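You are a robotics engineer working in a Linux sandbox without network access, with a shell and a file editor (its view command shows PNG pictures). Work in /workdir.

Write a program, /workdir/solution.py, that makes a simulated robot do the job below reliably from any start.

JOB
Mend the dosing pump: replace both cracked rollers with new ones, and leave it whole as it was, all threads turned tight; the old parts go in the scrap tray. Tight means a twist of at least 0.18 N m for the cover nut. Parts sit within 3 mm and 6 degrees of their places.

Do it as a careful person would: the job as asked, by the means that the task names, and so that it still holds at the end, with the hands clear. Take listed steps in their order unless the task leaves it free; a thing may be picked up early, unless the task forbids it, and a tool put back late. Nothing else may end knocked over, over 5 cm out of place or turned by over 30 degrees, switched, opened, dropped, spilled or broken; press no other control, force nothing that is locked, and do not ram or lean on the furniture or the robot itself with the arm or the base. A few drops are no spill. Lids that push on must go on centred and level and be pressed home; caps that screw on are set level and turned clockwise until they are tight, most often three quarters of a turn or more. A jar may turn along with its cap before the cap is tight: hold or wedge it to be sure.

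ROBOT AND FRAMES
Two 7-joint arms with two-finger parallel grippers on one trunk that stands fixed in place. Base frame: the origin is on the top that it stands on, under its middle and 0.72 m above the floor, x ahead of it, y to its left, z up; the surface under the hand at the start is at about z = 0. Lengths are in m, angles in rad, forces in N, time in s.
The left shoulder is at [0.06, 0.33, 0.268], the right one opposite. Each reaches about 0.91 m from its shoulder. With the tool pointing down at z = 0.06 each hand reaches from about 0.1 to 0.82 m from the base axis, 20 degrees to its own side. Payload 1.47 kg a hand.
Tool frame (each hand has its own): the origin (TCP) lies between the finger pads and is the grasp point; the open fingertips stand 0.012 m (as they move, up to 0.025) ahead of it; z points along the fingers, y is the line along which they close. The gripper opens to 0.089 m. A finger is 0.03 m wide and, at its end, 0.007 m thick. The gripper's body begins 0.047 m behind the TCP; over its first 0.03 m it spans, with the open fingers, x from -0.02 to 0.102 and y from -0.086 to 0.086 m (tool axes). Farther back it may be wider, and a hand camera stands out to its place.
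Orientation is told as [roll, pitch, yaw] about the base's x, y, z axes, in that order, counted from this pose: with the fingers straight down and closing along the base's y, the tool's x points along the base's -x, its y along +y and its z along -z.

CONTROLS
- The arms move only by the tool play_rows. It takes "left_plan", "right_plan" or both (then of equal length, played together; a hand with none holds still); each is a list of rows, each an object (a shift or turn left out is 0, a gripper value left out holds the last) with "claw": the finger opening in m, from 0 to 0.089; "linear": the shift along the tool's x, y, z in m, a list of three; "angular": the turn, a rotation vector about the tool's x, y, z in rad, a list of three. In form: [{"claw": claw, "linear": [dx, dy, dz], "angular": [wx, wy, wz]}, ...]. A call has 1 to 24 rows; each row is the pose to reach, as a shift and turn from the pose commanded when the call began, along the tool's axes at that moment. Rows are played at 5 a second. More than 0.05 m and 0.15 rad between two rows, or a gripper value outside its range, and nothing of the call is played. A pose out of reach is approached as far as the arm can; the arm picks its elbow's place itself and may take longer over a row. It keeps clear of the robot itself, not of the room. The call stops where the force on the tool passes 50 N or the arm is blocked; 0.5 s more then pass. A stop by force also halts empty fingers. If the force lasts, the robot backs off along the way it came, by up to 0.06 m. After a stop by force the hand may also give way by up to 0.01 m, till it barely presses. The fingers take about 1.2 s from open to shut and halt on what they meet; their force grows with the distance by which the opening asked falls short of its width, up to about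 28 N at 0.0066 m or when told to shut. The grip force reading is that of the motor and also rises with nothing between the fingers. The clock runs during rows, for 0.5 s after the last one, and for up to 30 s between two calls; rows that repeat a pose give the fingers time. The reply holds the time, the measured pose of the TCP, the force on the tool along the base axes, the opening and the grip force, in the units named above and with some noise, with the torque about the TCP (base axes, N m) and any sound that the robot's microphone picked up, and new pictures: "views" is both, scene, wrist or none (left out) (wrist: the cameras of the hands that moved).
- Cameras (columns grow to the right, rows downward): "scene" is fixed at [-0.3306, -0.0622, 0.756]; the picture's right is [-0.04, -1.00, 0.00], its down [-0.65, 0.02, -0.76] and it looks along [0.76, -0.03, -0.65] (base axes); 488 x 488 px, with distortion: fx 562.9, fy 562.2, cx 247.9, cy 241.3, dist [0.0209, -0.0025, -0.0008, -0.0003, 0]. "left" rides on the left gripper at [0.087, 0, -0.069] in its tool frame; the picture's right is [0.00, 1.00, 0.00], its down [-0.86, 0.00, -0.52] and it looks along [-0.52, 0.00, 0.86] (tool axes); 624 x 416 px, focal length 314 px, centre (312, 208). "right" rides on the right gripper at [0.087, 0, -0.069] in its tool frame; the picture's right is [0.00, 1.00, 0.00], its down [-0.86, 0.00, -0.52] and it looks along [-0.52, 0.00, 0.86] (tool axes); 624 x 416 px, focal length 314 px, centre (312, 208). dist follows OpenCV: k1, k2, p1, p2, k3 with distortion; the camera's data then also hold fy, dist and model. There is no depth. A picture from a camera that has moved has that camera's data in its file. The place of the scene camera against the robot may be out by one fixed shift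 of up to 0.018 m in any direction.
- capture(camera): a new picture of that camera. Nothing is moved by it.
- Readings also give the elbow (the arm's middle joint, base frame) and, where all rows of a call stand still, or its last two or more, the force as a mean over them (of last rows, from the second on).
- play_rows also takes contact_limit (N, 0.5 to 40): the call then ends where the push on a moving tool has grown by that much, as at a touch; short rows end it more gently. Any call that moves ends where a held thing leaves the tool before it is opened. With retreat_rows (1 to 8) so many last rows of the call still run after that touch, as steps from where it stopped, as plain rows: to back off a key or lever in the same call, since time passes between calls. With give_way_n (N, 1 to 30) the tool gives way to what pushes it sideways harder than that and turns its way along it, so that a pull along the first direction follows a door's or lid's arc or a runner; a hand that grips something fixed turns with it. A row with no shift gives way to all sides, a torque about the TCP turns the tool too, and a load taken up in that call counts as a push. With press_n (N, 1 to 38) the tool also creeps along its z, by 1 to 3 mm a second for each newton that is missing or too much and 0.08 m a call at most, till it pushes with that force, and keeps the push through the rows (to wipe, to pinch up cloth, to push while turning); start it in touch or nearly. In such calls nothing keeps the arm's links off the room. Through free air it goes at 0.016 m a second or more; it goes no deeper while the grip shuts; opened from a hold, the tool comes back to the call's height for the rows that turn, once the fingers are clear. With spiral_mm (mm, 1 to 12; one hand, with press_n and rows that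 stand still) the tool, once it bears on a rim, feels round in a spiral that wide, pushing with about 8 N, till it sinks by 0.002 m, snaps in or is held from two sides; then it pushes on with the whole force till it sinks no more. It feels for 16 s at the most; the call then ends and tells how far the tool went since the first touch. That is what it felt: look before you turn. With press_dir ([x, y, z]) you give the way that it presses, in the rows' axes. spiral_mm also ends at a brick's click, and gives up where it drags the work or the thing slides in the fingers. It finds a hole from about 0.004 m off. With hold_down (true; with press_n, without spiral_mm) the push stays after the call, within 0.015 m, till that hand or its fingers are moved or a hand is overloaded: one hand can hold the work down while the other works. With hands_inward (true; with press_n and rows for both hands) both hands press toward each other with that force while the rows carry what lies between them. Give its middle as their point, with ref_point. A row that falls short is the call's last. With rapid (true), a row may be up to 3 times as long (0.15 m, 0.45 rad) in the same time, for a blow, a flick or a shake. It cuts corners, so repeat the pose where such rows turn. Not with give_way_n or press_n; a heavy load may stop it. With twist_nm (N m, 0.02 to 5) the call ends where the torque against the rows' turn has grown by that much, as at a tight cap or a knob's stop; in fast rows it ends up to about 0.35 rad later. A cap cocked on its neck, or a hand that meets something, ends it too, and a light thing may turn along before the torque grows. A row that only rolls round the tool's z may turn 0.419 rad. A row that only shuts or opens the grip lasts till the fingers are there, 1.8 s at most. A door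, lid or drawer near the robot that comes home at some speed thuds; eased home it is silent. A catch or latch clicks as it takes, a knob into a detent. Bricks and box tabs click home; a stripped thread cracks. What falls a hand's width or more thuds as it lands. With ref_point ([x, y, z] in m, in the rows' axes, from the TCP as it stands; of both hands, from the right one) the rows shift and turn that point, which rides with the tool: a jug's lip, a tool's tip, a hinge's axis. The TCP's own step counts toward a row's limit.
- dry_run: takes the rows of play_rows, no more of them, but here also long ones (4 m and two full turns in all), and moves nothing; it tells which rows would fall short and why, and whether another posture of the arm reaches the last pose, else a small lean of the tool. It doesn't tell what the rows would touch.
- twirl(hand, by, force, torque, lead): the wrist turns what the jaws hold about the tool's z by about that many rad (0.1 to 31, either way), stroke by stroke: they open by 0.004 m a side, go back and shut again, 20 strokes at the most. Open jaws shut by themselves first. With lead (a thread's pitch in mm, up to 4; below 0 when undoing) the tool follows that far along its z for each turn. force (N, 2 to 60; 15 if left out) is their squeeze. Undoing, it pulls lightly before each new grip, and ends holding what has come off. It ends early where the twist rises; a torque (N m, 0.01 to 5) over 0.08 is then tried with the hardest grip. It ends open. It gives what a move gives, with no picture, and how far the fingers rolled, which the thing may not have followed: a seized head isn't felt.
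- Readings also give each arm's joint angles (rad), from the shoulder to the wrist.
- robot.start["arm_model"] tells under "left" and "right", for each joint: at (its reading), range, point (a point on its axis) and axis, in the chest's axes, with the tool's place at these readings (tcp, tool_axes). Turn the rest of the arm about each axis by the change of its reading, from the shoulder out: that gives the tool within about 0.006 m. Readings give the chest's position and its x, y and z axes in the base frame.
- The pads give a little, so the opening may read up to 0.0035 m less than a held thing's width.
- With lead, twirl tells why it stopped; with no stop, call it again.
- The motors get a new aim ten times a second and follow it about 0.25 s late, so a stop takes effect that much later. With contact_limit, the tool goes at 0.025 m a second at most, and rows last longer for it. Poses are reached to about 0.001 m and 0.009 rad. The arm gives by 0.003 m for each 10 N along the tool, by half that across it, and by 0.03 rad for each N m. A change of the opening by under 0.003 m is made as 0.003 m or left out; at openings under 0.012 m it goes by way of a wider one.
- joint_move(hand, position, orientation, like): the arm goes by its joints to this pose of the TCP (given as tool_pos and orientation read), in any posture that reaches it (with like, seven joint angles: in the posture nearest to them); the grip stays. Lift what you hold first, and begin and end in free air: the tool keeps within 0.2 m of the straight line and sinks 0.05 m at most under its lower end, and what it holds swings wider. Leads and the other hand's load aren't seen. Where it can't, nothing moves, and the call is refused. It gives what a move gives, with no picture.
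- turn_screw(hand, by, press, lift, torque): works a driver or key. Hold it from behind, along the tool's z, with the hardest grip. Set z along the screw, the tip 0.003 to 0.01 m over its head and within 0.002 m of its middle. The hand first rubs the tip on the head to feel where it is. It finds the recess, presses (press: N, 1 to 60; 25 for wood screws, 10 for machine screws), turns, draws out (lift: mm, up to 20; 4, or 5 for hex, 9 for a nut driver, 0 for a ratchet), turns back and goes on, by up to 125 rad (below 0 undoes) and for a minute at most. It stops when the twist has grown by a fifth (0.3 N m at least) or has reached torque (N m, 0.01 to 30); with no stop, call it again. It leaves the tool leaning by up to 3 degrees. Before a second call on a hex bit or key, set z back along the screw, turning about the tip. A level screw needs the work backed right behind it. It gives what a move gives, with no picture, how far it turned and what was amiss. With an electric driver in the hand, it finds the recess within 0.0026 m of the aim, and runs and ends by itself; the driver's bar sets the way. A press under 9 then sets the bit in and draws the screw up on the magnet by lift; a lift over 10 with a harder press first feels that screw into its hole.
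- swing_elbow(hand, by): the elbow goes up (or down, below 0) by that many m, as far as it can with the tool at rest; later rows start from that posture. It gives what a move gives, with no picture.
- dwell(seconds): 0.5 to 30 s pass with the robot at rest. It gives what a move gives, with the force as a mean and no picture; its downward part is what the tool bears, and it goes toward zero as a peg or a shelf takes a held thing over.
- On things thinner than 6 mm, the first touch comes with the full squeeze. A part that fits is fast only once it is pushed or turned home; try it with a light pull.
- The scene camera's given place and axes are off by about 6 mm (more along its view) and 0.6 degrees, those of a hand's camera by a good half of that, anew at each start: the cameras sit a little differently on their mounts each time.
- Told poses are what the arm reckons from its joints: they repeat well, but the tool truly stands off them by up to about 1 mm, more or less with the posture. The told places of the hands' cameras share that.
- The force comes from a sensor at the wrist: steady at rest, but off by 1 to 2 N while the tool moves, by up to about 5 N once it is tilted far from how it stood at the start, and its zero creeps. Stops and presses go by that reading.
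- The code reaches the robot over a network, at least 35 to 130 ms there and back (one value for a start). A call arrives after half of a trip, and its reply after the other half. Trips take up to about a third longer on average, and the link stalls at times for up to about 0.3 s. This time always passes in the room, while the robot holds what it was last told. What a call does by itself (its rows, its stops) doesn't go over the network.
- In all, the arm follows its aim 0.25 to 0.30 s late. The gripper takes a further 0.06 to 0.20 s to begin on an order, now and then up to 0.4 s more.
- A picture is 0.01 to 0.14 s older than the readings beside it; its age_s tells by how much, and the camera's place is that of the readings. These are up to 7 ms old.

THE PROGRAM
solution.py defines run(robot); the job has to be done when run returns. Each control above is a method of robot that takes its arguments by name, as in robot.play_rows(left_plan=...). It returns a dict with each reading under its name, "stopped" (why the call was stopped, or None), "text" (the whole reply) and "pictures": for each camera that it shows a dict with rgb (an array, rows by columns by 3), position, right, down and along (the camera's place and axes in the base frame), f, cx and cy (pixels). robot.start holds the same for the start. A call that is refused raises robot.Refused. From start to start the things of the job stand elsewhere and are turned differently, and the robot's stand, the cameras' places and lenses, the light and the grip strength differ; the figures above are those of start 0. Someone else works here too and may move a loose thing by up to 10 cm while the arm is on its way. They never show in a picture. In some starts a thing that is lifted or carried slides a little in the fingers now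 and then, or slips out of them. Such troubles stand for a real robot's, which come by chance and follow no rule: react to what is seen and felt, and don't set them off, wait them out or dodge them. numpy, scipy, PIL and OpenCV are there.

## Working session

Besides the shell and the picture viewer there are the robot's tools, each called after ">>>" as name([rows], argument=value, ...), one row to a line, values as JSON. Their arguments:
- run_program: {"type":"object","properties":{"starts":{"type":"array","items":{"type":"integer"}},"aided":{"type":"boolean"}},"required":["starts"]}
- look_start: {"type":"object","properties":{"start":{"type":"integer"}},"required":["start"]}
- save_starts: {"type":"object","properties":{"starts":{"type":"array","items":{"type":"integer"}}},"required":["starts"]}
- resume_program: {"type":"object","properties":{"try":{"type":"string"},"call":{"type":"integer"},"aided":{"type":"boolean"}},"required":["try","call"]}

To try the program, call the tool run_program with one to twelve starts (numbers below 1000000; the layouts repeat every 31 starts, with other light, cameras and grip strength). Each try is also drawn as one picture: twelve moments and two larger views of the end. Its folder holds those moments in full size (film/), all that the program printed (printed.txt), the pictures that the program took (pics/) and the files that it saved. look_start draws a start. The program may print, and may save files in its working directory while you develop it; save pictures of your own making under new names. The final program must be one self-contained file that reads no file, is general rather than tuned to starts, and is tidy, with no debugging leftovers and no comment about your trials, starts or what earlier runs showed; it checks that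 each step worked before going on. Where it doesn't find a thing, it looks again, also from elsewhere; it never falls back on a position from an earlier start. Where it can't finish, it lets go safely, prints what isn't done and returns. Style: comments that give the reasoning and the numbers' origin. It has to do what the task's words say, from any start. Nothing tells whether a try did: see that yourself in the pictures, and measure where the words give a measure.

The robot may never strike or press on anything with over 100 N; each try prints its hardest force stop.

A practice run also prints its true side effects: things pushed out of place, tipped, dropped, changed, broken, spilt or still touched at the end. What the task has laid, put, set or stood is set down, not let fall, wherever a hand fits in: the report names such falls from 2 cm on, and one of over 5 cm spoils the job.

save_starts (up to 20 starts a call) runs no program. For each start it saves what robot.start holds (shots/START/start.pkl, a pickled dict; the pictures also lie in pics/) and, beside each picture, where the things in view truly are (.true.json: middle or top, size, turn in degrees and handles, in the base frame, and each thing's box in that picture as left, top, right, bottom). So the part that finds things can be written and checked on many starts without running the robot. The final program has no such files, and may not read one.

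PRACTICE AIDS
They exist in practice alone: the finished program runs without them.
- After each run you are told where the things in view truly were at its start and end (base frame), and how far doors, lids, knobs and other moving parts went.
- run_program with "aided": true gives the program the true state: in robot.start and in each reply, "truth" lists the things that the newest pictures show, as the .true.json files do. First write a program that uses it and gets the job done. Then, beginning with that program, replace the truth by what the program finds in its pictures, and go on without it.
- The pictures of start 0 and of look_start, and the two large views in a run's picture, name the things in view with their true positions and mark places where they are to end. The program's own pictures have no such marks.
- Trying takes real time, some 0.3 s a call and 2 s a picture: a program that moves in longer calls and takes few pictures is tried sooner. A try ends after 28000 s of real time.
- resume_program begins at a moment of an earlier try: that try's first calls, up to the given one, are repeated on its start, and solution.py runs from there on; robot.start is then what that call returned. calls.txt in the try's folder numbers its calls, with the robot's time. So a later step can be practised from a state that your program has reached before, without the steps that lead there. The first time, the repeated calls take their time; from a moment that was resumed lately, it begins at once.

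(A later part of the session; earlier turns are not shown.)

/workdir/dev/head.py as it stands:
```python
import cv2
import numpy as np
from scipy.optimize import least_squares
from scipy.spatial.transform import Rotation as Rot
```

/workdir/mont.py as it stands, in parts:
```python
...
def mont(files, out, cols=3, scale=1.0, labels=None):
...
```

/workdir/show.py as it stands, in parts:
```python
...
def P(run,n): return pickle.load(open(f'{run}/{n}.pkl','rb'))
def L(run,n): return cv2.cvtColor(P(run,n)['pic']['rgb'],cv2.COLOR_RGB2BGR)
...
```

```bash
cd /workdir; cat dev/vision.py dev/guard.py; cat t_cal.py; cat show.py; nproc; free -g
```

```text
def turned(yaw):
    c, s = np.cos(yaw), np.sin(yaw)
    return np.array([[c, -s, 0], [s, c, 0], [0, 0, 1.0]])


def circle(radius, z, n=36):
    a = np.arange(n) * 2 * np.pi / n
    return np.column_stack([radius * np.cos(a), radius * np.sin(a), np.full(n, z)])


def cylinder(radius, height, bevel=0.0):
    """Rim points of an upright cylinder whose top centre is the origin."""
    return np.vstack([circle(radius - bevel, 0), circle(radius, -bevel - 1e-5), circle(radius, -height)])


def block(half_x, half_y, height, bevel=0.0):
    """Corner points of a block whose top centre is the origin."""
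    signs = [(1, 1), (1, -1), (-1, -1), (-1, 1)]
    layers = [(bevel, bevel, 0.0)] + [(a, b, z) for z in (-bevel - 1e-5, -height) for a, b in ((bevel, 0), (0, bevel))]
    return np.array([[sx * (half_x - a), sy * (half_y - b), z] for a, b, z in layers for sx, sy in signs])


# Colours are told apart by differences of channels: blur moves no edge in these.
TINTS = {"dark": (-1 / 3, -1 / 3, -1 / 3), "white": (1 / 3, 1 / 3, 1 / 3), "red": (1, -0.5, -0.5),
         "green": (-0.5, 1, -0.5), "blue": (-0.5, -0.5, 1), "brown": (1, 0, -1)}


class View:
    """A picture with its camera. `mount` (shift, turn; camera axes) corrects the told camera pose."""

    def __init__(self, picture, mount=None):
        self.rgb = np.asarray(picture["rgb"], np.float32)[..., :3]
        self.told_place = np.array(picture["position"], float)
        self.told_axes = Rot.from_matrix(np.column_stack([picture[k] for k in ("right", "down", "along")])).as_matrix()
        self.focal = np.array([picture["f"], picture.get("fy", picture["f"])], float)
        self.centre = np.array([picture["cx"], picture["cy"]], float)
        self.dist = np.array(picture.get("dist", np.zeros(5)), float)
        self.set_mount(np.zeros(6) if mount is None else mount)

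    def set_mount(self, mount):
        self.place = self.told_place + self.told_axes @ mount[:3]
        self.axes = self.told_axes @ Rot.from_rotvec(mount[3:]).as_matrix()

    def project(self, points):
        local = (np.asarray(points, float) - self.place) @ self.axes
        flat = local[..., :2] / np.maximum(local[..., 2:], 1e-3)
        if self.dist.any():
            square = np.minimum((flat ** 2).sum(-1, keepdims=True), 1.0)
            flat = flat * (1 + self.dist[0] * square + self.dist[1] * square ** 2)
        return flat * self.focal + self.centre

    def on_plane(self, pixel, z):
        """Where the rays through these pixels meet the level plane at height z."""
        flat = (np.asarray(pixel, float) - self.centre) / self.focal
        flat = flat / (1 + self.dist[0] * (flat ** 2).sum(-1, keepdims=True))
        ray = np.concatenate([flat, np.ones_like(flat[..., :1])], -1) @ self.axes.T
        return self.place + ray * (z - self.place[2]) / np.minimum(ray[..., 2:], -1e-3)

    def inside(self, pixel, border=2):
        rows, columns = self.rgb.shape[:2]
        return ((pixel >= border) & (pixel <= np.array([columns, rows]) - 1 - border)).all(-1)

    def tint(self, name):
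        return self.rgb @ np.array(TINTS[name], np.float32)

    def sample(self, image, pixel):
        """The image's values at pixels given as an array of (rows, columns, 2)."""
        return cv2.remap(image, np.clip(pixel, -1e4, 1e4).astype(np.float32), None, cv2.INTER_LINEAR,
                         borderMode=cv2.BORDER_REPLICATE)

    def colours(self, points):
        return self.sample(self.rgb, self.project(np.reshape(points, (1, -1, 3))))[0]

    def blobs(self, mask, least):
        """Pixel lists (column, row) of the mask's connected patches, largest first."""
        count, labels, stats, _ = cv2.connectedComponentsWithStats(mask.astype(np.uint8))
        order = [k for k in 1 + np.argsort(-stats[1:, 4]) if stats[k, 4] >= least]
        return [np.argwhere(labels == k)[:, ::-1].astype(float) for k in order[:12]]


def outline_edges(view, shape, place, axes, tint, reach):
    """Looks for the edge of a convex shape up to `reach` pixels from where it should be.

    Returns the outline's points (in the shape's frame), the pixels found for them, the outward
    normals and the share of the outline on which an edge was seen.
    """
    pixel = view.project(place + shape @ axes.T)
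    hull = cv2.convexHull(pixel.astype(np.float32), returnPoints=False)[:, 0]
    corners = pixel[hull]
    sides = np.roll(corners, -1, 0) - corners
    lengths = np.linalg.norm(sides, axis=1)
    ends = np.cumsum(lengths)
    along = (np.arange(80) + 0.5) * ends[-1] / 80
    side = np.searchsorted(ends, along)
    share = ((along - ends[side] + lengths[side]) / lengths[side])[:, None]
    points = shape[hull[side]] * (1 - share) + shape[np.roll(hull, -1)[side]] * share
    normals = sides[side][:, ::-1] * [1, -1] / lengths[side, None]
    start = view.project(place + points @ axes.T)
    normals *= np.sign(((start - corners.mean(0)) * normals).sum(1))[:, None]
    steps = np.arange(-reach - 1.5, reach + 1.51, 0.5)
    image = cv2.GaussianBlur(view.tint(tint), (0, 0), 0.7)
    profile = view.sample(image, start[:, None] + steps[None, :, None] * normals[:, None])
    fall = profile[:, :-4] - profile[:, 4:]
    steps = steps[2:-2]
    # Of two edges on a line the nearer one wins unless the other is far stronger.
    best = np.clip(np.argmax(fall * np.exp(-0.5 * (steps / reach) ** 2), axis=1), 1, len(steps) - 2)
    a, b, c = (fall[np.arange(len(best)), best + k] for k in (-1, 0, 1))
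    offset = steps[best] + 0.5 * np.clip(0.5 * (a - c) / np.minimum(a - 2 * b + c, -1e-3), -1, 1)
    good = (b > max(4.0, 0.2 * np.percentile(b, 70))) & view.inside(start, reach)
    return points[good], (start + offset[:, None] * normals)[good], normals[good]


def edge_misses(view, edges, place, axes):
    points, pixel, normals = edges
    return ((view.project(place + points @ axes.T) - pixel) * normals).sum(1)

# ---- practice only: hard limits on a try ----
import time as _time
class _Abort(BaseException): pass
class _Guard:
    def __init__(s,robot,calls,secs):
        s._r=robot; s._n=0; s._calls=calls; s._end=_time.time()+secs; s.start=robot.start; s.Refused=robot.Refused
    def __getattr__(s,k):
        f=getattr(s._r,k)
        def g(*a,**kw):
            s._n+=1
            if s._n>s._calls or _time.time()>s._end: raise _Abort()
            return f(*a,**kw)
        return g
_run=run
def run(robot):
    import signal
    def _al(*a): raise _Abort()
    try:
        signal.signal(signal.SIGALRM,_al); signal.alarm(GUARD_S+120)
    except Exception as e: print('no alarm',e)
    t=_time.time()
    try: _run(_Guard(robot,GUARD_N,GUARD_S))
    except _Abort: print('GUARD ABORT')
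    print('wall %.0f s'%(_time.time()-t))
import sys,pickle,os,glob
exec(open('dev/head.py').read()+open('dev/motion.py').read()+open('dev/vision.py').read())
from show import P
NUT=cylinder(0.013,0.018,0.001); HANDLE=block(0.006,0.0275,0.016,0.001)
def fit(views,x0,half=0.0):
    x=np.r_[x0,0,np.zeros(6),0,0]
    parts=[(NUT,[-0.062,0,0.127],'dark',0),(NUT,[0.062,0,0.127],'dark',0),(HANDLE,[0,0,0.125],'blue',1)]
    for v in views: v.centre=v.centre-half
    for reach in (14,7,4,3):
        E=[]
        for v in views:
            v.set_mount(x[4:10])
            for sh,o,t,b in parts:
                A=turned(x[2]); E.append((v,outline_edges(v,sh,np.r_[x[:2],x[3]]+A@o,A,t,reach),o,b))
        def res(x):
            for v in views: v.set_mount(x[4:10])
            A=turned(x[2])
            r=[edge_misses(v,e,np.r_[x[:2],x[3]]+A@o,A)+x[10+b] for v,e,o,b in E]
            return np.r_[np.concatenate(r),x[3]/0.0005*0.5,x[4:7]/0.003*2,x[7:10]/0.006*2]
        s=least_squares(res,x,loss='soft_l1',f_scale=reach/6,x_scale=[1e-3,1e-3,1e-2,1e-3]+[1e-3]*3+[3e-3]*3+[1,1]); x=s.x
    r=res(x)[:-7]
    return x,np.median(np.abs(r)),len(r),E
for d in sorted(glob.glob('runs/013_*')):
    names=[n for n in ['c0','c1','c2','c3','c4'] if os.path.exists(f'{d}/{n}.pkl')]
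    t=[t for t in P(d,'c0')['truth'] if t['name']=='pump cover'][0]
    x0=np.r_[np.array(t['centre'][:2]),np.radians(t['yaw'])]
    for nm in (names,['c0','c3']):
        V=[View(P(d,n)['pic']) for n in nm]
        x,m,n,E=fit(V,x0+[0.002,-0.002,0.02])
        print(d[-7:],len(nm),'pump',np.round((x[:3]-x0)*1000,1),'z',round(x[3]*1000,1),'mount',np.round(x[4:10]*1000,1),'bias',x[10:].round(2),'res',round(m,2),n)
import pickle,cv2,numpy as np,sys
from mont import mont
def P(run,n): return pickle.load(open(f'{run}/{n}.pkl','rb'))
def L(run,n): return cv2.cvtColor(P(run,n)['pic']['rgb'],cv2.COLOR_RGB2BGR)
if __name__=='__main__':
    run=sys.argv[1]
    mont([L(run,n) for n in sys.argv[4:]],'v/a.png',int(sys.argv[2]),float(sys.argv[3]),labels=sys.argv[4:])
2
               total        used        free      shared  buff/cache   available
Mem:               3           0           3           0           0           3
Swap:              0           0           0
```

```bash
cd /workdir; cat tab.py; python3 tab.py; cat geo.py mont.py; cat dev/e3.py
```

```text
import json,glob,pickle,os,numpy as np
def truth(s):
    T=[]
    for c in ['scene','left','right']:
        for t in json.load(open(f'shots/{s}/pics/000_{c}.true.json'))['things']:
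            key=(t['name'],tuple(t.get('centre',t.get('top'))))
            if key not in [k for k,_ in T]: T.append((key,t))
    return [t for _,t in T]
if __name__=='__main__':
  for s in sorted(int(x) for x in os.listdir('shots')):
    T=truth(s); st=pickle.load(open(f'shots/{s}/start.pkl','rb'))
    g=lambda n:[t for t in T if t['name']==n]
    f=lambda t:'(%.3f %.3f %.3f y%d)'%(*t['centre'],t['yaw'])
    print(s,'cap',*map(f,g('rotor cap')),'cov',[t['yaw'] for t in g('pump cover')],'bar',[t['yaw'] for t in g('rotor bar')],'rol',*map(f,g('roller')),'tray',*map(f,g('scrap tray')),'leaf',*map(f,g('leaflet')))
    print('     L',st['left_tool_pos'],st['left_orientation'],'R',st['right_tool_pos'],st['right_orientation'], 'ncr',len(g('cracked roller')))
0 cap (0.369 -0.197 0.094 y-45) cov [-45.0] bar [-45.0] rol (0.182 -0.208 0.012 y-163) (0.219 -0.136 0.015 y-68) tray (0.245 -0.001 0.018 y23) leaf (0.490 0.145 0.133 y-53)
     L [0.3165, -0.047, 0.408] [-0.002, 0.005, -0.003] R [0.3992, -0.4976, 0.3719] [0.0, 0.0, 0.0] ncr 2
1 cap (0.172 -0.100 0.094 y-90) cov [-90.0] bar [-90.0] rol (0.003 -0.145 0.012 y-178) (0.285 -0.092 0.015 y172) tray leaf (0.502 0.056 0.133 y-94)
     L [0.3181, 0.0359, 0.4102] [0.0, 0.0, -0.002] R [0.351, -0.301, 0.3843] [0.004, 0.0, 0.0] ncr 2
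2 cap (0.272 -0.150 0.094 y-90) cov [-90.0] bar [-90.0] rol (0.179 -0.009 0.015 y63) (0.240 0.106 0.015 y-109) tray (0.255 0.240 0.018 y-90) leaf (0.553 -0.011 0.133 y-87)
     L [0.3841, 0.0758, 0.3826] [0.0, 0.0, 0.0] R [0.383, -0.2596, 0.3541] [0.0, 0.0, 0.0] ncr 1
3 cap (0.369 -0.197 0.094 y-45) cov [-45.0] bar [-45.0] rol (0.290 -0.052 0.015 y-97) (0.250 -0.173 0.015 y-2) tray (0.192 -0.004 0.018 y-35) leaf (0.461 0.093 0.133 y-43)
     L [0.3882, -0.0485, 0.3279] [0.0, 0.0, -0.002] R [0.5499, -0.3304, 0.3278] [0.0, -0.002, -0.002] ncr 2
4 cap (0.272 -0.150 0.094 y-90) cov [-90.0] bar [-90.0] rol (0.080 -0.035 0.012 y158) tray (0.255 0.240 0.018 y-90) leaf (0.588 -0.045 0.133 y-101)
     L [0.3184, 0.0367, 0.3753] [0.0, 0.0, 0.0] R [0.4178, -0.4474, 0.3946] [0.0, 0.0, 0.0] ncr 1
5 cap (0.369 -0.267 0.094 y-45) cov [-45.0] bar [-45.0] rol (0.287 -0.137 0.015 y-172) (0.251 -0.206 0.015 y178) tray (0.116 -0.163 0.018 y16) leaf (0.464 0.000 0.133 y-47)
     L [0.3166, -0.0517, 0.3773] [0.002, 0.0, 0.0] R [0.4301, -0.4919, 0.3244] [0.0, 0.002, 0.0] ncr 2
6 cap (0.369 -0.197 0.094 y-45) cov [-45.0] bar [-45.0] rol (0.151 -0.277 0.012 y-162) (0.184 -0.182 0.012 y174) tray (0.256 -0.001 0.018 y21) leaf (0.499 0.115 0.133 y-36)
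     L [0.3904, -0.0313, 0.3315] [0.0, 0.0, 0.0] R [0.5499, -0.3307, 0.3316] [0.0, -0.002, -0.001] ncr 2
7 cap (0.272 -0.150 0.094 y-90) cov [-90.0] bar [-90.0] rol (0.120 -0.066 0.012 y179) tray leaf (0.577 -0.049 0.133 y-82)
     L [0.4625, 0.0137, 0.3837] [0.0, 0.0, 0.0] R [0.3238, -0.3307, 0.3598] [0.0, 0.0, 0.0] ncr 1
8 cap (0.272 -0.150 0.094 y-90) cov [-90.0] bar [-90.0] rol (0.153 -0.254 0.012 y38) (0.237 0.023 0.015 y-152) tray (0.255 0.240 0.018 y-90) leaf (0.607 -0.031 0.133 y-88)
     L [0.3855, 0.0682, 0.3431] [0.0, 0.0, 0.0] R [0.4289, -0.3645, 0.309] [0.0, 0.0, 0.0] ncr 1
9 cap (0.369 -0.267 0.094 y-45) cov [-45.0] bar [-45.0] rol (0.290 -0.094 0.015 y-43) (0.360 -0.106 0.015 y179) tray leaf (0.511 -0.031 0.133 y-51)
     L [0.462, -0.0171, 0.3366] [0.002, -0.002, -0.003] R [0.3475, -0.4457, 0.3575] [0.0, 0.0, 0.0] ncr 2
10 cap (0.150 0.028 0.094 y180) cov [180.0] bar [180.0] rol (0.320 0.072 0.015 y-143) (0.313 0.015 0.015 y-7) tray (0.540 0.045 0.018 y180) leaf (0.367 -0.268 0.134 y163)
     L [0.3803, 0.2639, 0.3463] [0.0, 0.0, 0.0] R [0.3793, -0.0978, 0.373] [0.0, -0.002, 0.0] ncr 2
11 cap (0.272 -0.250 0.094 y-90) cov [-90.0] bar [-90.0] rol (0.333 -0.108 0.015 y141) (0.377 -0.197 0.015 y-63) tray (0.161 -0.064 0.018 y90) leaf (0.544 -0.031 0.133 y-87)
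     L [0.389, -0.0437, 0.3098] [0.0, 0.0, 0.0] R [0.3763, -0.5188, 0.3062] [0.0, 0.0, 0.0] ncr 2
12 cap (0.222 -0.200 0.094 y-90) cov [-90.0] bar [-90.0] rol (0.358 -0.171 0.015 y77) (0.101 -0.142 0.012 y112) tray (0.146 0.055 0.018 y86) leaf (0.536 -0.010 0.133 y-90)
     L [0.3857, -0.0694, 0.3291] [0.0, 0.0, 0.0] R [0.3542, -0.4367, 0.4026] [0.0, 0.0, 0.0] ncr 2
13 cap cov [-90.0] bar [-90.0] rol (0.366 -0.216 0.015 y-20) (0.226 0.122 0.015 y-76) tray leaf (0.581 0.041 0.133 y-84) (0.559 -0.870 0.133 y-90)
     L [0.4988, 0.085, 0.3968] [-0.002, -0.002, 0.0] R [0.2832, -0.6628, 0.3209] [0.0, 0.0, 0.0] ncr 1
14 cap (0.222 -0.200 0.094 y-90) cov [-90.0] bar [-90.0] rol (0.169 -0.309 0.015 y-89) (0.153 -0.013 0.015 y-16) tray (0.176 0.137 0.018 y-14) leaf (0.527 -0.065 0.133 y-81)
     L [0.3859, -0.0642, 0.3447] [0.0, 0.0, 0.0] R [0.3658, -0.5261, 0.3154] [0.0, 0.0, 0.0] ncr 2
15 cap (0.222 -0.200 0.094 y-90) cov [-90.0] bar [-90.0] rol (0.168 -0.025 0.015 y166) (0.044 -0.169 0.012 y-150) tray leaf (0.549 -0.106 0.133 y-95)
     L [0.4627, -0.0069, 0.3725] [0.0, 0.0, 0.0] R [0.3667, -0.5255, 0.3227] [0.0, -0.002, 0.0] ncr 1
17 cap (0.272 -0.150 0.094 y-90) cov [-90.0] bar [-90.0] rol (0.352 -0.272 0.015 y-70) (0.370 -0.125 0.015 y80) tray (0.255 0.240 0.018 y-90) leaf (0.589 -0.038 0.133 y-81)
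     L [0.3192, 0.0266, 0.3842] [0.0, 0.002, 0.0] R [0.3515, -0.3, 0.3766] [0.004, -0.004, 0.004] ncr 2
18 cap (0.272 -0.150 0.094 y-90) cov [-90.0] bar [-90.0] rol (0.312 -0.269 0.015 y-169) (0.167 -0.261 0.015 y47) tray leaf (0.559 0.033 0.133 y-82)
     L [0.461, 0.0312, 0.3912] [0.001, 0.002, -0.002] R [0.415, -0.4937, 0.4007] [-0.002, 0.0, 0.0] ncr 0
19 cap (0.272 -0.150 0.094 y-90) cov [-90.0] bar [-90.0] rol (0.120 -0.227 0.012 y-90) (0.377 -0.114 0.015 y139) tray (0.255 0.240 0.018 y-90) leaf (0.575 -0.048 0.133 y-74)
     L [0.3899, 0.0362, 0.3049] [0.0, 0.0, 0.002] R [0.413, -0.4051, 0.337] [0.0, 0.0, 0.0] ncr 2
20 cap (0.222 -0.150 0.094 y-90) cov [-90.0] bar [-90.0] rol (0.312 -0.090 0.015 y164) (0.131 -0.028 0.015 y-176) tray leaf (0.532 -0.060 0.133 y-100) (0.509 -0.870 0.133 y-90)
     L [0.319, -0.0333, 0.4106] [-0.002, 0.0, 0.002] R [0.2157, -0.699, 0.3572] [0.0, 0.0, 0.0] ncr 1
21 cap (0.172 -0.150 0.094 y-90) cov [-90.0] bar [-90.0] rol (0.190 0.070 0.015 y-36) tray (0.142 0.184 0.018 y72) leaf (0.495 -0.020 0.133 y-100)
     L [0.389, -0.0444, 0.3001] [0.0, 0.0, 0.0] R [0.5498, -0.3305, 0.3004] [0.0, -0.002, -0.002] ncr 1
22 cap (0.272 -0.250 0.094 y-90) cov [-90.0] bar [-90.0] rol (0.252 -0.060 0.015 y170) (0.346 -0.094 0.015 y133) tray (0.144 0.070 0.017 y-91) leaf (0.558 -0.125 0.133 y-100)
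     L [0.3187, -0.0316, 0.3783] [0.0, 0.0, 0.0] R [0.3679, -0.3972, 0.4079] [0.0, 0.002, 0.002] ncr 2
23 cap (0.369 -0.267 0.094 y-45) cov [-45.0] bar [-45.0] rol (0.260 -0.365 0.012 y103) (0.220 -0.208 0.015 y-17) tray (0.297 -0.102 0.018 y29) leaf (0.509 0.000 0.133 y-45)
     L [0.4619, -0.0261, 0.3034] [0.0, 0.0, -0.002] R [0.4453, -0.4657, 0.3938] [0.0, 0.0, 0.0] ncr 2
24 cap (0.272 -0.150 0.094 y-90) cov [-90.0] bar [-90.0] rol (0.146 0.014 0.012 y-93) (0.092 -0.183 0.012 y39) tray leaf (0.590 0.048 0.133 y-91)
     L [0.4615, 0.0291, 0.3773] [0.0, 0.0, 0.0] R [0.4315, -0.4543, 0.3081] [0.0, 0.0, 0.0] ncr 1
25 cap (0.272 -0.150 0.094 y-90) cov [-90.0] bar [-90.0] rol (0.192 0.077 0.015 y105) (0.111 0.112 0.012 y18) tray (0.255 0.240 0.018 y-90) leaf (0.579 0.007 0.133 y-79)
     L [0.3173, 0.0427, 0.3887] [0.0, 0.002, 0.0] R [0.3922, -0.2456, 0.3037] [0.0, 0.0, -0.002] ncr 2
26 cap (0.272 -0.150 0.094 y-90) cov [-90.0] bar [-90.0] rol (0.156 0.103 0.013 y169) (0.226 -0.003 0.015 y-15) tray (0.255 0.240 0.018 y-90) leaf (0.592 -0.051 0.133 y-101)
     L [0.3867, 0.0621, 0.3247] [0.0, -0.002, 0.0] R [0.363, -0.2871, 0.35] [0.0, -0.002, 0.0] ncr 2
27 cap (0.272 -0.150 0.094 y-90) cov [-90.0] bar [-90.0] rol (0.182 0.070 0.015 y119) (0.115 0.125 0.012 y123) tray (0.255 0.240 0.018 y-90) leaf (0.550 0.055 0.133 y-90)
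     L [0.3804, 0.0916, 0.3916] [0.0, 0.0, -0.002] R [0.3833, -0.2583, 0.3503] [0.0, 0.0, 0.002] ncr 2
28 cap (0.272 -0.150 0.094 y-90) cov [-90.0] bar [-90.0] rol (0.204 -0.023 0.015 y-42) (0.246 0.004 0.015 y-95) tray (0.255 0.240 0.018 y-90) leaf (0.603 0.010 0.133 y-83)
     L [0.317, 0.0445, 0.3683] [0.0, 0.0, 0.002] R [0.361, -0.2892, 0.3423] [0.002, 0.0, 0.0] ncr 1
29 cap cov [-90.0] bar [-90.0] rol (0.057 -0.056 0.012 y-180) (0.011 0.109 0.012 y-95) tray leaf (0.490 0.017 0.133 y-97)
     L [0.387, -0.0613, 0.3147] [0.0, 0.0, 0.0] R [0.4373, -0.4725, 0.3249] [0.0, 0.0, 0.002] ncr 2
30 cap (0.222 -0.200 0.094 y-90) cov [-90.0] bar [-90.0] rol (0.330 -0.123 0.015 y-36) (0.205 0.024 0.015 y162) tray leaf (0.559 -0.079 0.133 y-91)
     L [0.3841, -0.0767, 0.3819] [0.0, 0.0, 0.0] R [0.3488, -0.3723, 0.4031] [-0.007, -0.002, 0.003] ncr 1
31 cap (0.369 -0.197 0.094 y-45) cov [-45.0] bar [-45.0] rol (0.182 -0.208 0.012 y-163) (0.219 -0.136 0.015 y-68) tray (0.245 -0.001 0.018 y23) leaf (0.490 0.145 0.133 y-53)
     L [0.3916, -0.0016, 0.3908] [0.0, 0.0, 0.0] R [0.3726, -0.4807, 0.4006] [0.002, 0.0, -0.002] ncr 2
32 cap (0.172 -0.100 0.094 y-90) cov [-90.0] bar [-90.0] rol (0.003 -0.145 0.012 y-178) (0.285 -0.092 0.015 y172) tray leaf (0.502 0.056 0.133 y-94)
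     L [0.5419, 0.0296, 0.308] [0.0, 0.0, 0.0] R [0.3334, -0.3207, 0.35] [0.0, 0.0, 0.0] ncr 0
33 cap (0.272 -0.150 0.094 y-90) cov [-90.0] bar [-90.0] rol (0.179 -0.009 0.015 y63) (0.240 0.106 0.015 y-109) tray (0.255 0.240 0.018 y-90) leaf (0.553 -0.011 0.133 y-87)
     L [0.3182, 0.038, 0.3907] [0.0, 0.0, 0.0] R [0.3841, -0.2578, 0.3404] [0.0, 0.0, 0.0] ncr 1
35 cap (0.272 -0.150 0.094 y-90) cov [-90.0] bar [-90.0] rol (0.268 -0.286 0.014 y-110) (0.080 -0.035 0.012 y158) tray leaf (0.588 -0.045 0.133 y-101)
     L [0.4625, 0.0138, 0.3614] [0.002, 0.0, 0.0] R [0.3626, -0.2877, 0.3959] [0.0, -0.002, 0.0] ncr 2
36 cap (0.369 -0.267 0.094 y-45) cov [-45.0] bar [-45.0] rol (0.287 -0.137 0.015 y-172) (0.251 -0.206 0.015 y178) tray leaf (0.464 0.000 0.133 y-47)
     L [0.3177, -0.0437, 0.4102] [0.0, 0.0, 0.0] R [0.3869, -0.5111, 0.3223] [0.0, 0.0, -0.002] ncr 2
38 cap (0.272 -0.150 0.094 y-90) cov [-90.0] bar [-90.0] rol (0.140 -0.252 0.012 y-29) (0.120 -0.066 0.012 y179) tray (0.182 0.193 0.018 y14) leaf (0.577 -0.049 0.133 y-82)
     L [0.3185, 0.0325, 0.4014] [0.0, 0.0, 0.0] R [0.304, -0.2475, 0.4082] [0.0, 0.0, 0.0] ncr 2
47 cap (0.369 -0.267 0.094 y-45) cov [-45.0] bar [-45.0] rol (0.227 -0.293 0.012 y173) (0.293 -0.161 0.015 y130) tray leaf (0.421 0.038 0.133 y-44)
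     L [0.4909, -0.0042, 0.3359] [0.0, -0.002, 0.002] R [0.4337, -0.3298, 0.3355] [0.0, 0.0, 0.002] ncr 2
import numpy as np,cv2
from show import P
def proj(pic,X):
    d=np.asarray(X,float)-pic['position']; z=d@pic['along']
    return np.stack([pic['cx']+pic['f']*(d@pic['right'])/z,pic['cy']+pic['f']*(d@pic['down'])/z],-1)
def rect(pic,c,z,half=0.09,res=0.0003,yaw=-np.pi/2,grid=True):
    n=int(round(half/res)); a=np.arange(-n,n+1)*res
    u,v=np.meshgrid(a,-a)
    X=np.stack([c[0]+u*np.cos(yaw)-v*np.sin(yaw),c[1]+u*np.sin(yaw)+v*np.cos(yaw),np.full_like(u,z)],-1)
    m=proj(pic,X).astype(np.float32)
    im=cv2.cvtColor(cv2.remap(pic['rgb'],m[...,0],m[...,1],cv2.INTER_CUBIC),cv2.COLOR_RGB2BGR)
    if grid:
        o=im.copy()
        for k in range(-int(half*100),int(half*100)+1):
            p=int(round(n+k*0.01/res)); col=(0,0,255) if k%5==0 else (0,255,255)
            cv2.line(o,(p,0),(p,2*n),col,1);cv2.line(o,(0,p),(2*n,p),col,1)
        im=cv2.addWeighted(im,0.7,o,0.3,0)
    return im
import sys, cv2, numpy as np
def mont(files, out, cols=3, scale=1.0, labels=None):
    ims=[cv2.imread(f) if isinstance(f,str) else f for f in files]
    h=max(i.shape[0] for i in ims); w=max(i.shape[1] for i in ims)
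    rows=(len(ims)+cols-1)//cols
    M=np.zeros((rows*h,cols*w,3),np.uint8)
    for k,i in enumerate(ims):
        i=i.copy()
        lab = labels[k] if labels else (files[k][-30:] if isinstance(files[k],str) else str(k))
        cv2.putText(i,lab,(3,14),cv2.FONT_HERSHEY_SIMPLEX,0.45,(0,255,255),1)
        M[(k//cols)*h:(k//cols)*h+i.shape[0],(k%cols)*w:(k%cols)*w+i.shape[1]]=i
    if scale!=1: M=cv2.resize(M,None,fx=scale,fy=scale,interpolation=cv2.INTER_AREA if scale<1 else cv2.INTER_CUBIC)
    cv2.imwrite(out,M)
if __name__=='__main__':
    mont(sys.argv[4:],sys.argv[1],int(sys.argv[2]),float(sys.argv[3]))
import pickle
GUARD_N,GUARD_S=300,500
def run(robot):
    L=Arm(robot,'left'); R=Arm(robot,'right'); T={}
    def note(rep):
        for t in rep.get('truth',[]):
            if 'centre' in t: T[(t['name'],tuple(t['centre']))]=t
    def snap(name,A=L):
        rep=robot.capture(camera=A.side); note(rep)
        pickle.dump({'pic':rep['pictures'][A.side],'truth':rep['truth'],'p':A.pos,'R':A.axes,'w':A.width},open(name+'.pkl','wb'))
    g=lambda n:[t for t in T.values() if t['name']==n]
    note(robot.start)
    L.move([0.25,L.pos[1],0.38],0,0.35); snap('first')
    c=np.array(g('pump cover')[0]['centre'][:2]); py=np.radians(g('pump cover')[0]['yaw']); U,V=unit(py),unit(py+np.pi/2)
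    best=None
    for az in np.radians(np.arange(-120,40,10)):
        for r in (0.3,0.38,0.46):
            p=R.shoulder+r*unit(az)
            if (p-c)@V>0.27: continue
            d=min(np.linalg.norm(p-c-U*u) for u in (0.1,0,-0.1,-0.2,-0.3,-0.4))
            s=min(d,0.33)-0.1*np.linalg.norm(p-R.pos[:2])
            if best is None or s>best[0]: best=(s,p)
    p=at(best[1],0.45); w=R.wrist_for(R.pos,R.yaw); yaw=R.bearing(p)+np.pi+np.clip(w,-2.2,2.2)
    print('park',p,R.can_reach([(p,yaw,0)]),R.read('joint angles'))
    try: R.move(p,yaw)
    except Failure as e: print(e)
    print(R.read('joint angles'),R.read('elbow'))
    for k,(u,v) in enumerate([(-0.3,-0.02),(0.05,0.0)]):
        p=c+U*u+V*v; p[0]=max(p[0],0.23)
        d=p-L.shoulder; p=L.shoulder+d*max(1,0.28/np.linalg.norm(d))
        try: L.move(at(p,0.36),0,0.45); snap('s%d'%k)
        except Failure as e: print(e)
    y0=py+np.pi/2
    for k,(u,dy,z) in enumerate([(0,0,0.19),(-0.062,0,0.165),(0,np.pi/2,0.17),(0,np.pi,0.19),(0.062,np.pi,0.165)]):
        st=[(at(c+U*u,z),y0+dy,0)]
        if not L.can_reach(st): print('no view',k); continue
        L.follow(st,claw=0.045); snap('c%d'%k)
    L.move(at(c,0.2),L.bearing(c)+np.pi); print(L.read('joint angles'))
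    for u in (-0.062,0.062):
        p=at(c+U*u,0.137); b=L.bearing(p)+np.pi
        print('nut',p.round(3),[int(L.can_reach([(p,b,0),(p,b+w,0)])) for w in (-2.9,-2.4,-1.8,-1.2,0,1.2,1.8,2.4,2.9)])
    for t in g('roller')+g('scrap tray'):
        p=np.array(t['centre'][:2]); hub=at([max(p[0],0.22),p[1]],0.2); out=''
        for yaw in np.radians(np.arange(0,360,30)):
            out+=str(int(L.can_reach([(hub,yaw,0),(at(p,0.2),yaw,0),(at(p,0.037),yaw,0)])))
        print(t['name'],p,out)
```

```bash
cd /workdir; python3 - <<'E'
import cv2,pickle,numpy as np
from mont import mont
from show import L
ims=[];lab=[]
for s in (1,10,21,29):
    for n in ('first','s0','s1'):
        ims.append(L(f'runs/013_start{s}',n)); lab.append(f'{s} {n}')
mont(ims,'v/a.png',3,0.8,labels=lab)
E
```

```text
(no output)
```

View /workdir/v/a.png

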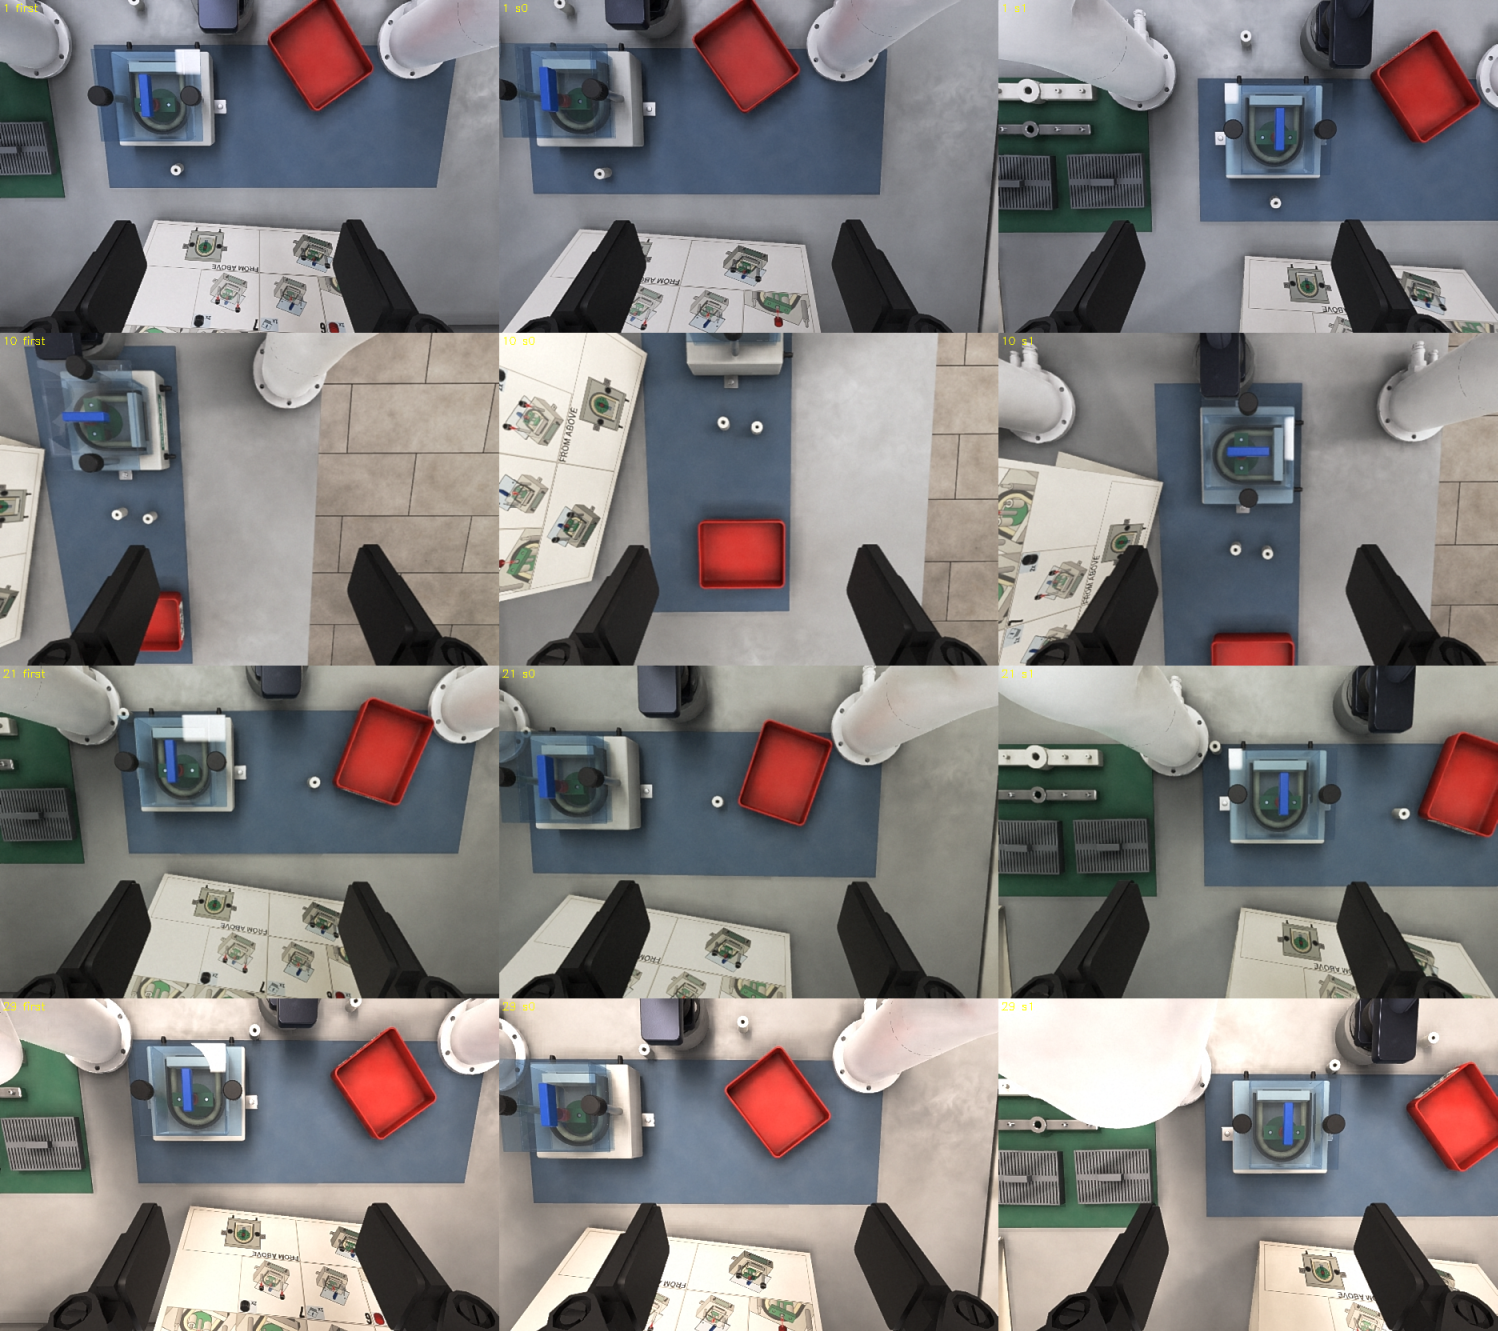

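```bash
cd /workdir; ls runs/007_start2 runs/008_start2 runs/009_start2 runs/010_start2 runs/011_start2 runs/012_start2 | grep -v film | tr '\n' ' '; python3 - <<'E'
import cv2,pickle,numpy as np
from mont import mont
from show import L,P
ims=[];lab=[]
for r,ns in (('008',['c0','b0','b3']),('009',['d0','d2','d3','d5']),('010',['e0','e2','e3','e5','e6'])):
    for n in ns:
        try:
            ims.append(L(f'runs/{r}_start2',n)); d=P(f'runs/{r}_start2',n); lab.append(f'{r} {n} {np.round(d["p"],3)}')
        except Exception as e: print(r,n,e)
mont(ims,'v/a.png',3,0.8,labels=lab)
ims=[];lab=[]
for k in 'rbckn':
  for i in range(5):
    n=k+str(i)
    try:
        ims.append(L(f'runs/011_start2',n)); d=P(f'runs/011_start2',n); lab.append(f'{n} {np.round(d["p"],3)}')
    except Exception as e: print(n,e); ims.append(np.zeros((416,624,3),np.uint8)); lab.append('')
mont(ims,'v/b.png',5,0.6,labels=lab)
E
```

```text
runs/007_start2: a0.pkl a1.pkl a2.pkl a3.pkl a4.pkl calls.txt pics printed.txt solution.py  runs/008_start2: b0.pkl b1.pkl b2.pkl b3.pkl b4.pkl b5.pkl c0.pkl calls.txt pics printed.txt solution.py  runs/009_start2: calls.txt d0.pkl d1.pkl d2.pkl d3.pkl d4.pkl d5.pkl d6.pkl pics printed.txt solution.py  runs/010_start2: calls.txt e0.pkl e1.pkl e2.pkl e3.pkl e4.pkl e5.pkl e6.pkl pics printed.txt solution.py  runs/011_start2: b0.pkl b1.pkl b2.pkl b3.pkl c0.pkl c1.pkl c2.pkl c3.pkl c4.pkl c5.pkl calls.txt k0.pkl k1.pkl k2.pkl k3.pkl k4.pkl n0.pkl n1.pkl n2.pkl n3.pkl n4.pkl pics printed.txt r0.pkl r1.pkl solution.py  runs/012_start2: calls.txt pics printed.txt solution.py t0.pkl t1.pkl r2 [Errno 2] No such file or directory: 'runs/011_start2/r2.pkl'
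r3 [Errno 2] No such file or directory: 'runs/011_start2/r3.pkl'
r4 [Errno 2] No such file or directory: 'runs/011_start2/r4.pkl'
b4 [Errno 2] No such file or directory: 'runs/011_start2/b4.pkl'
```

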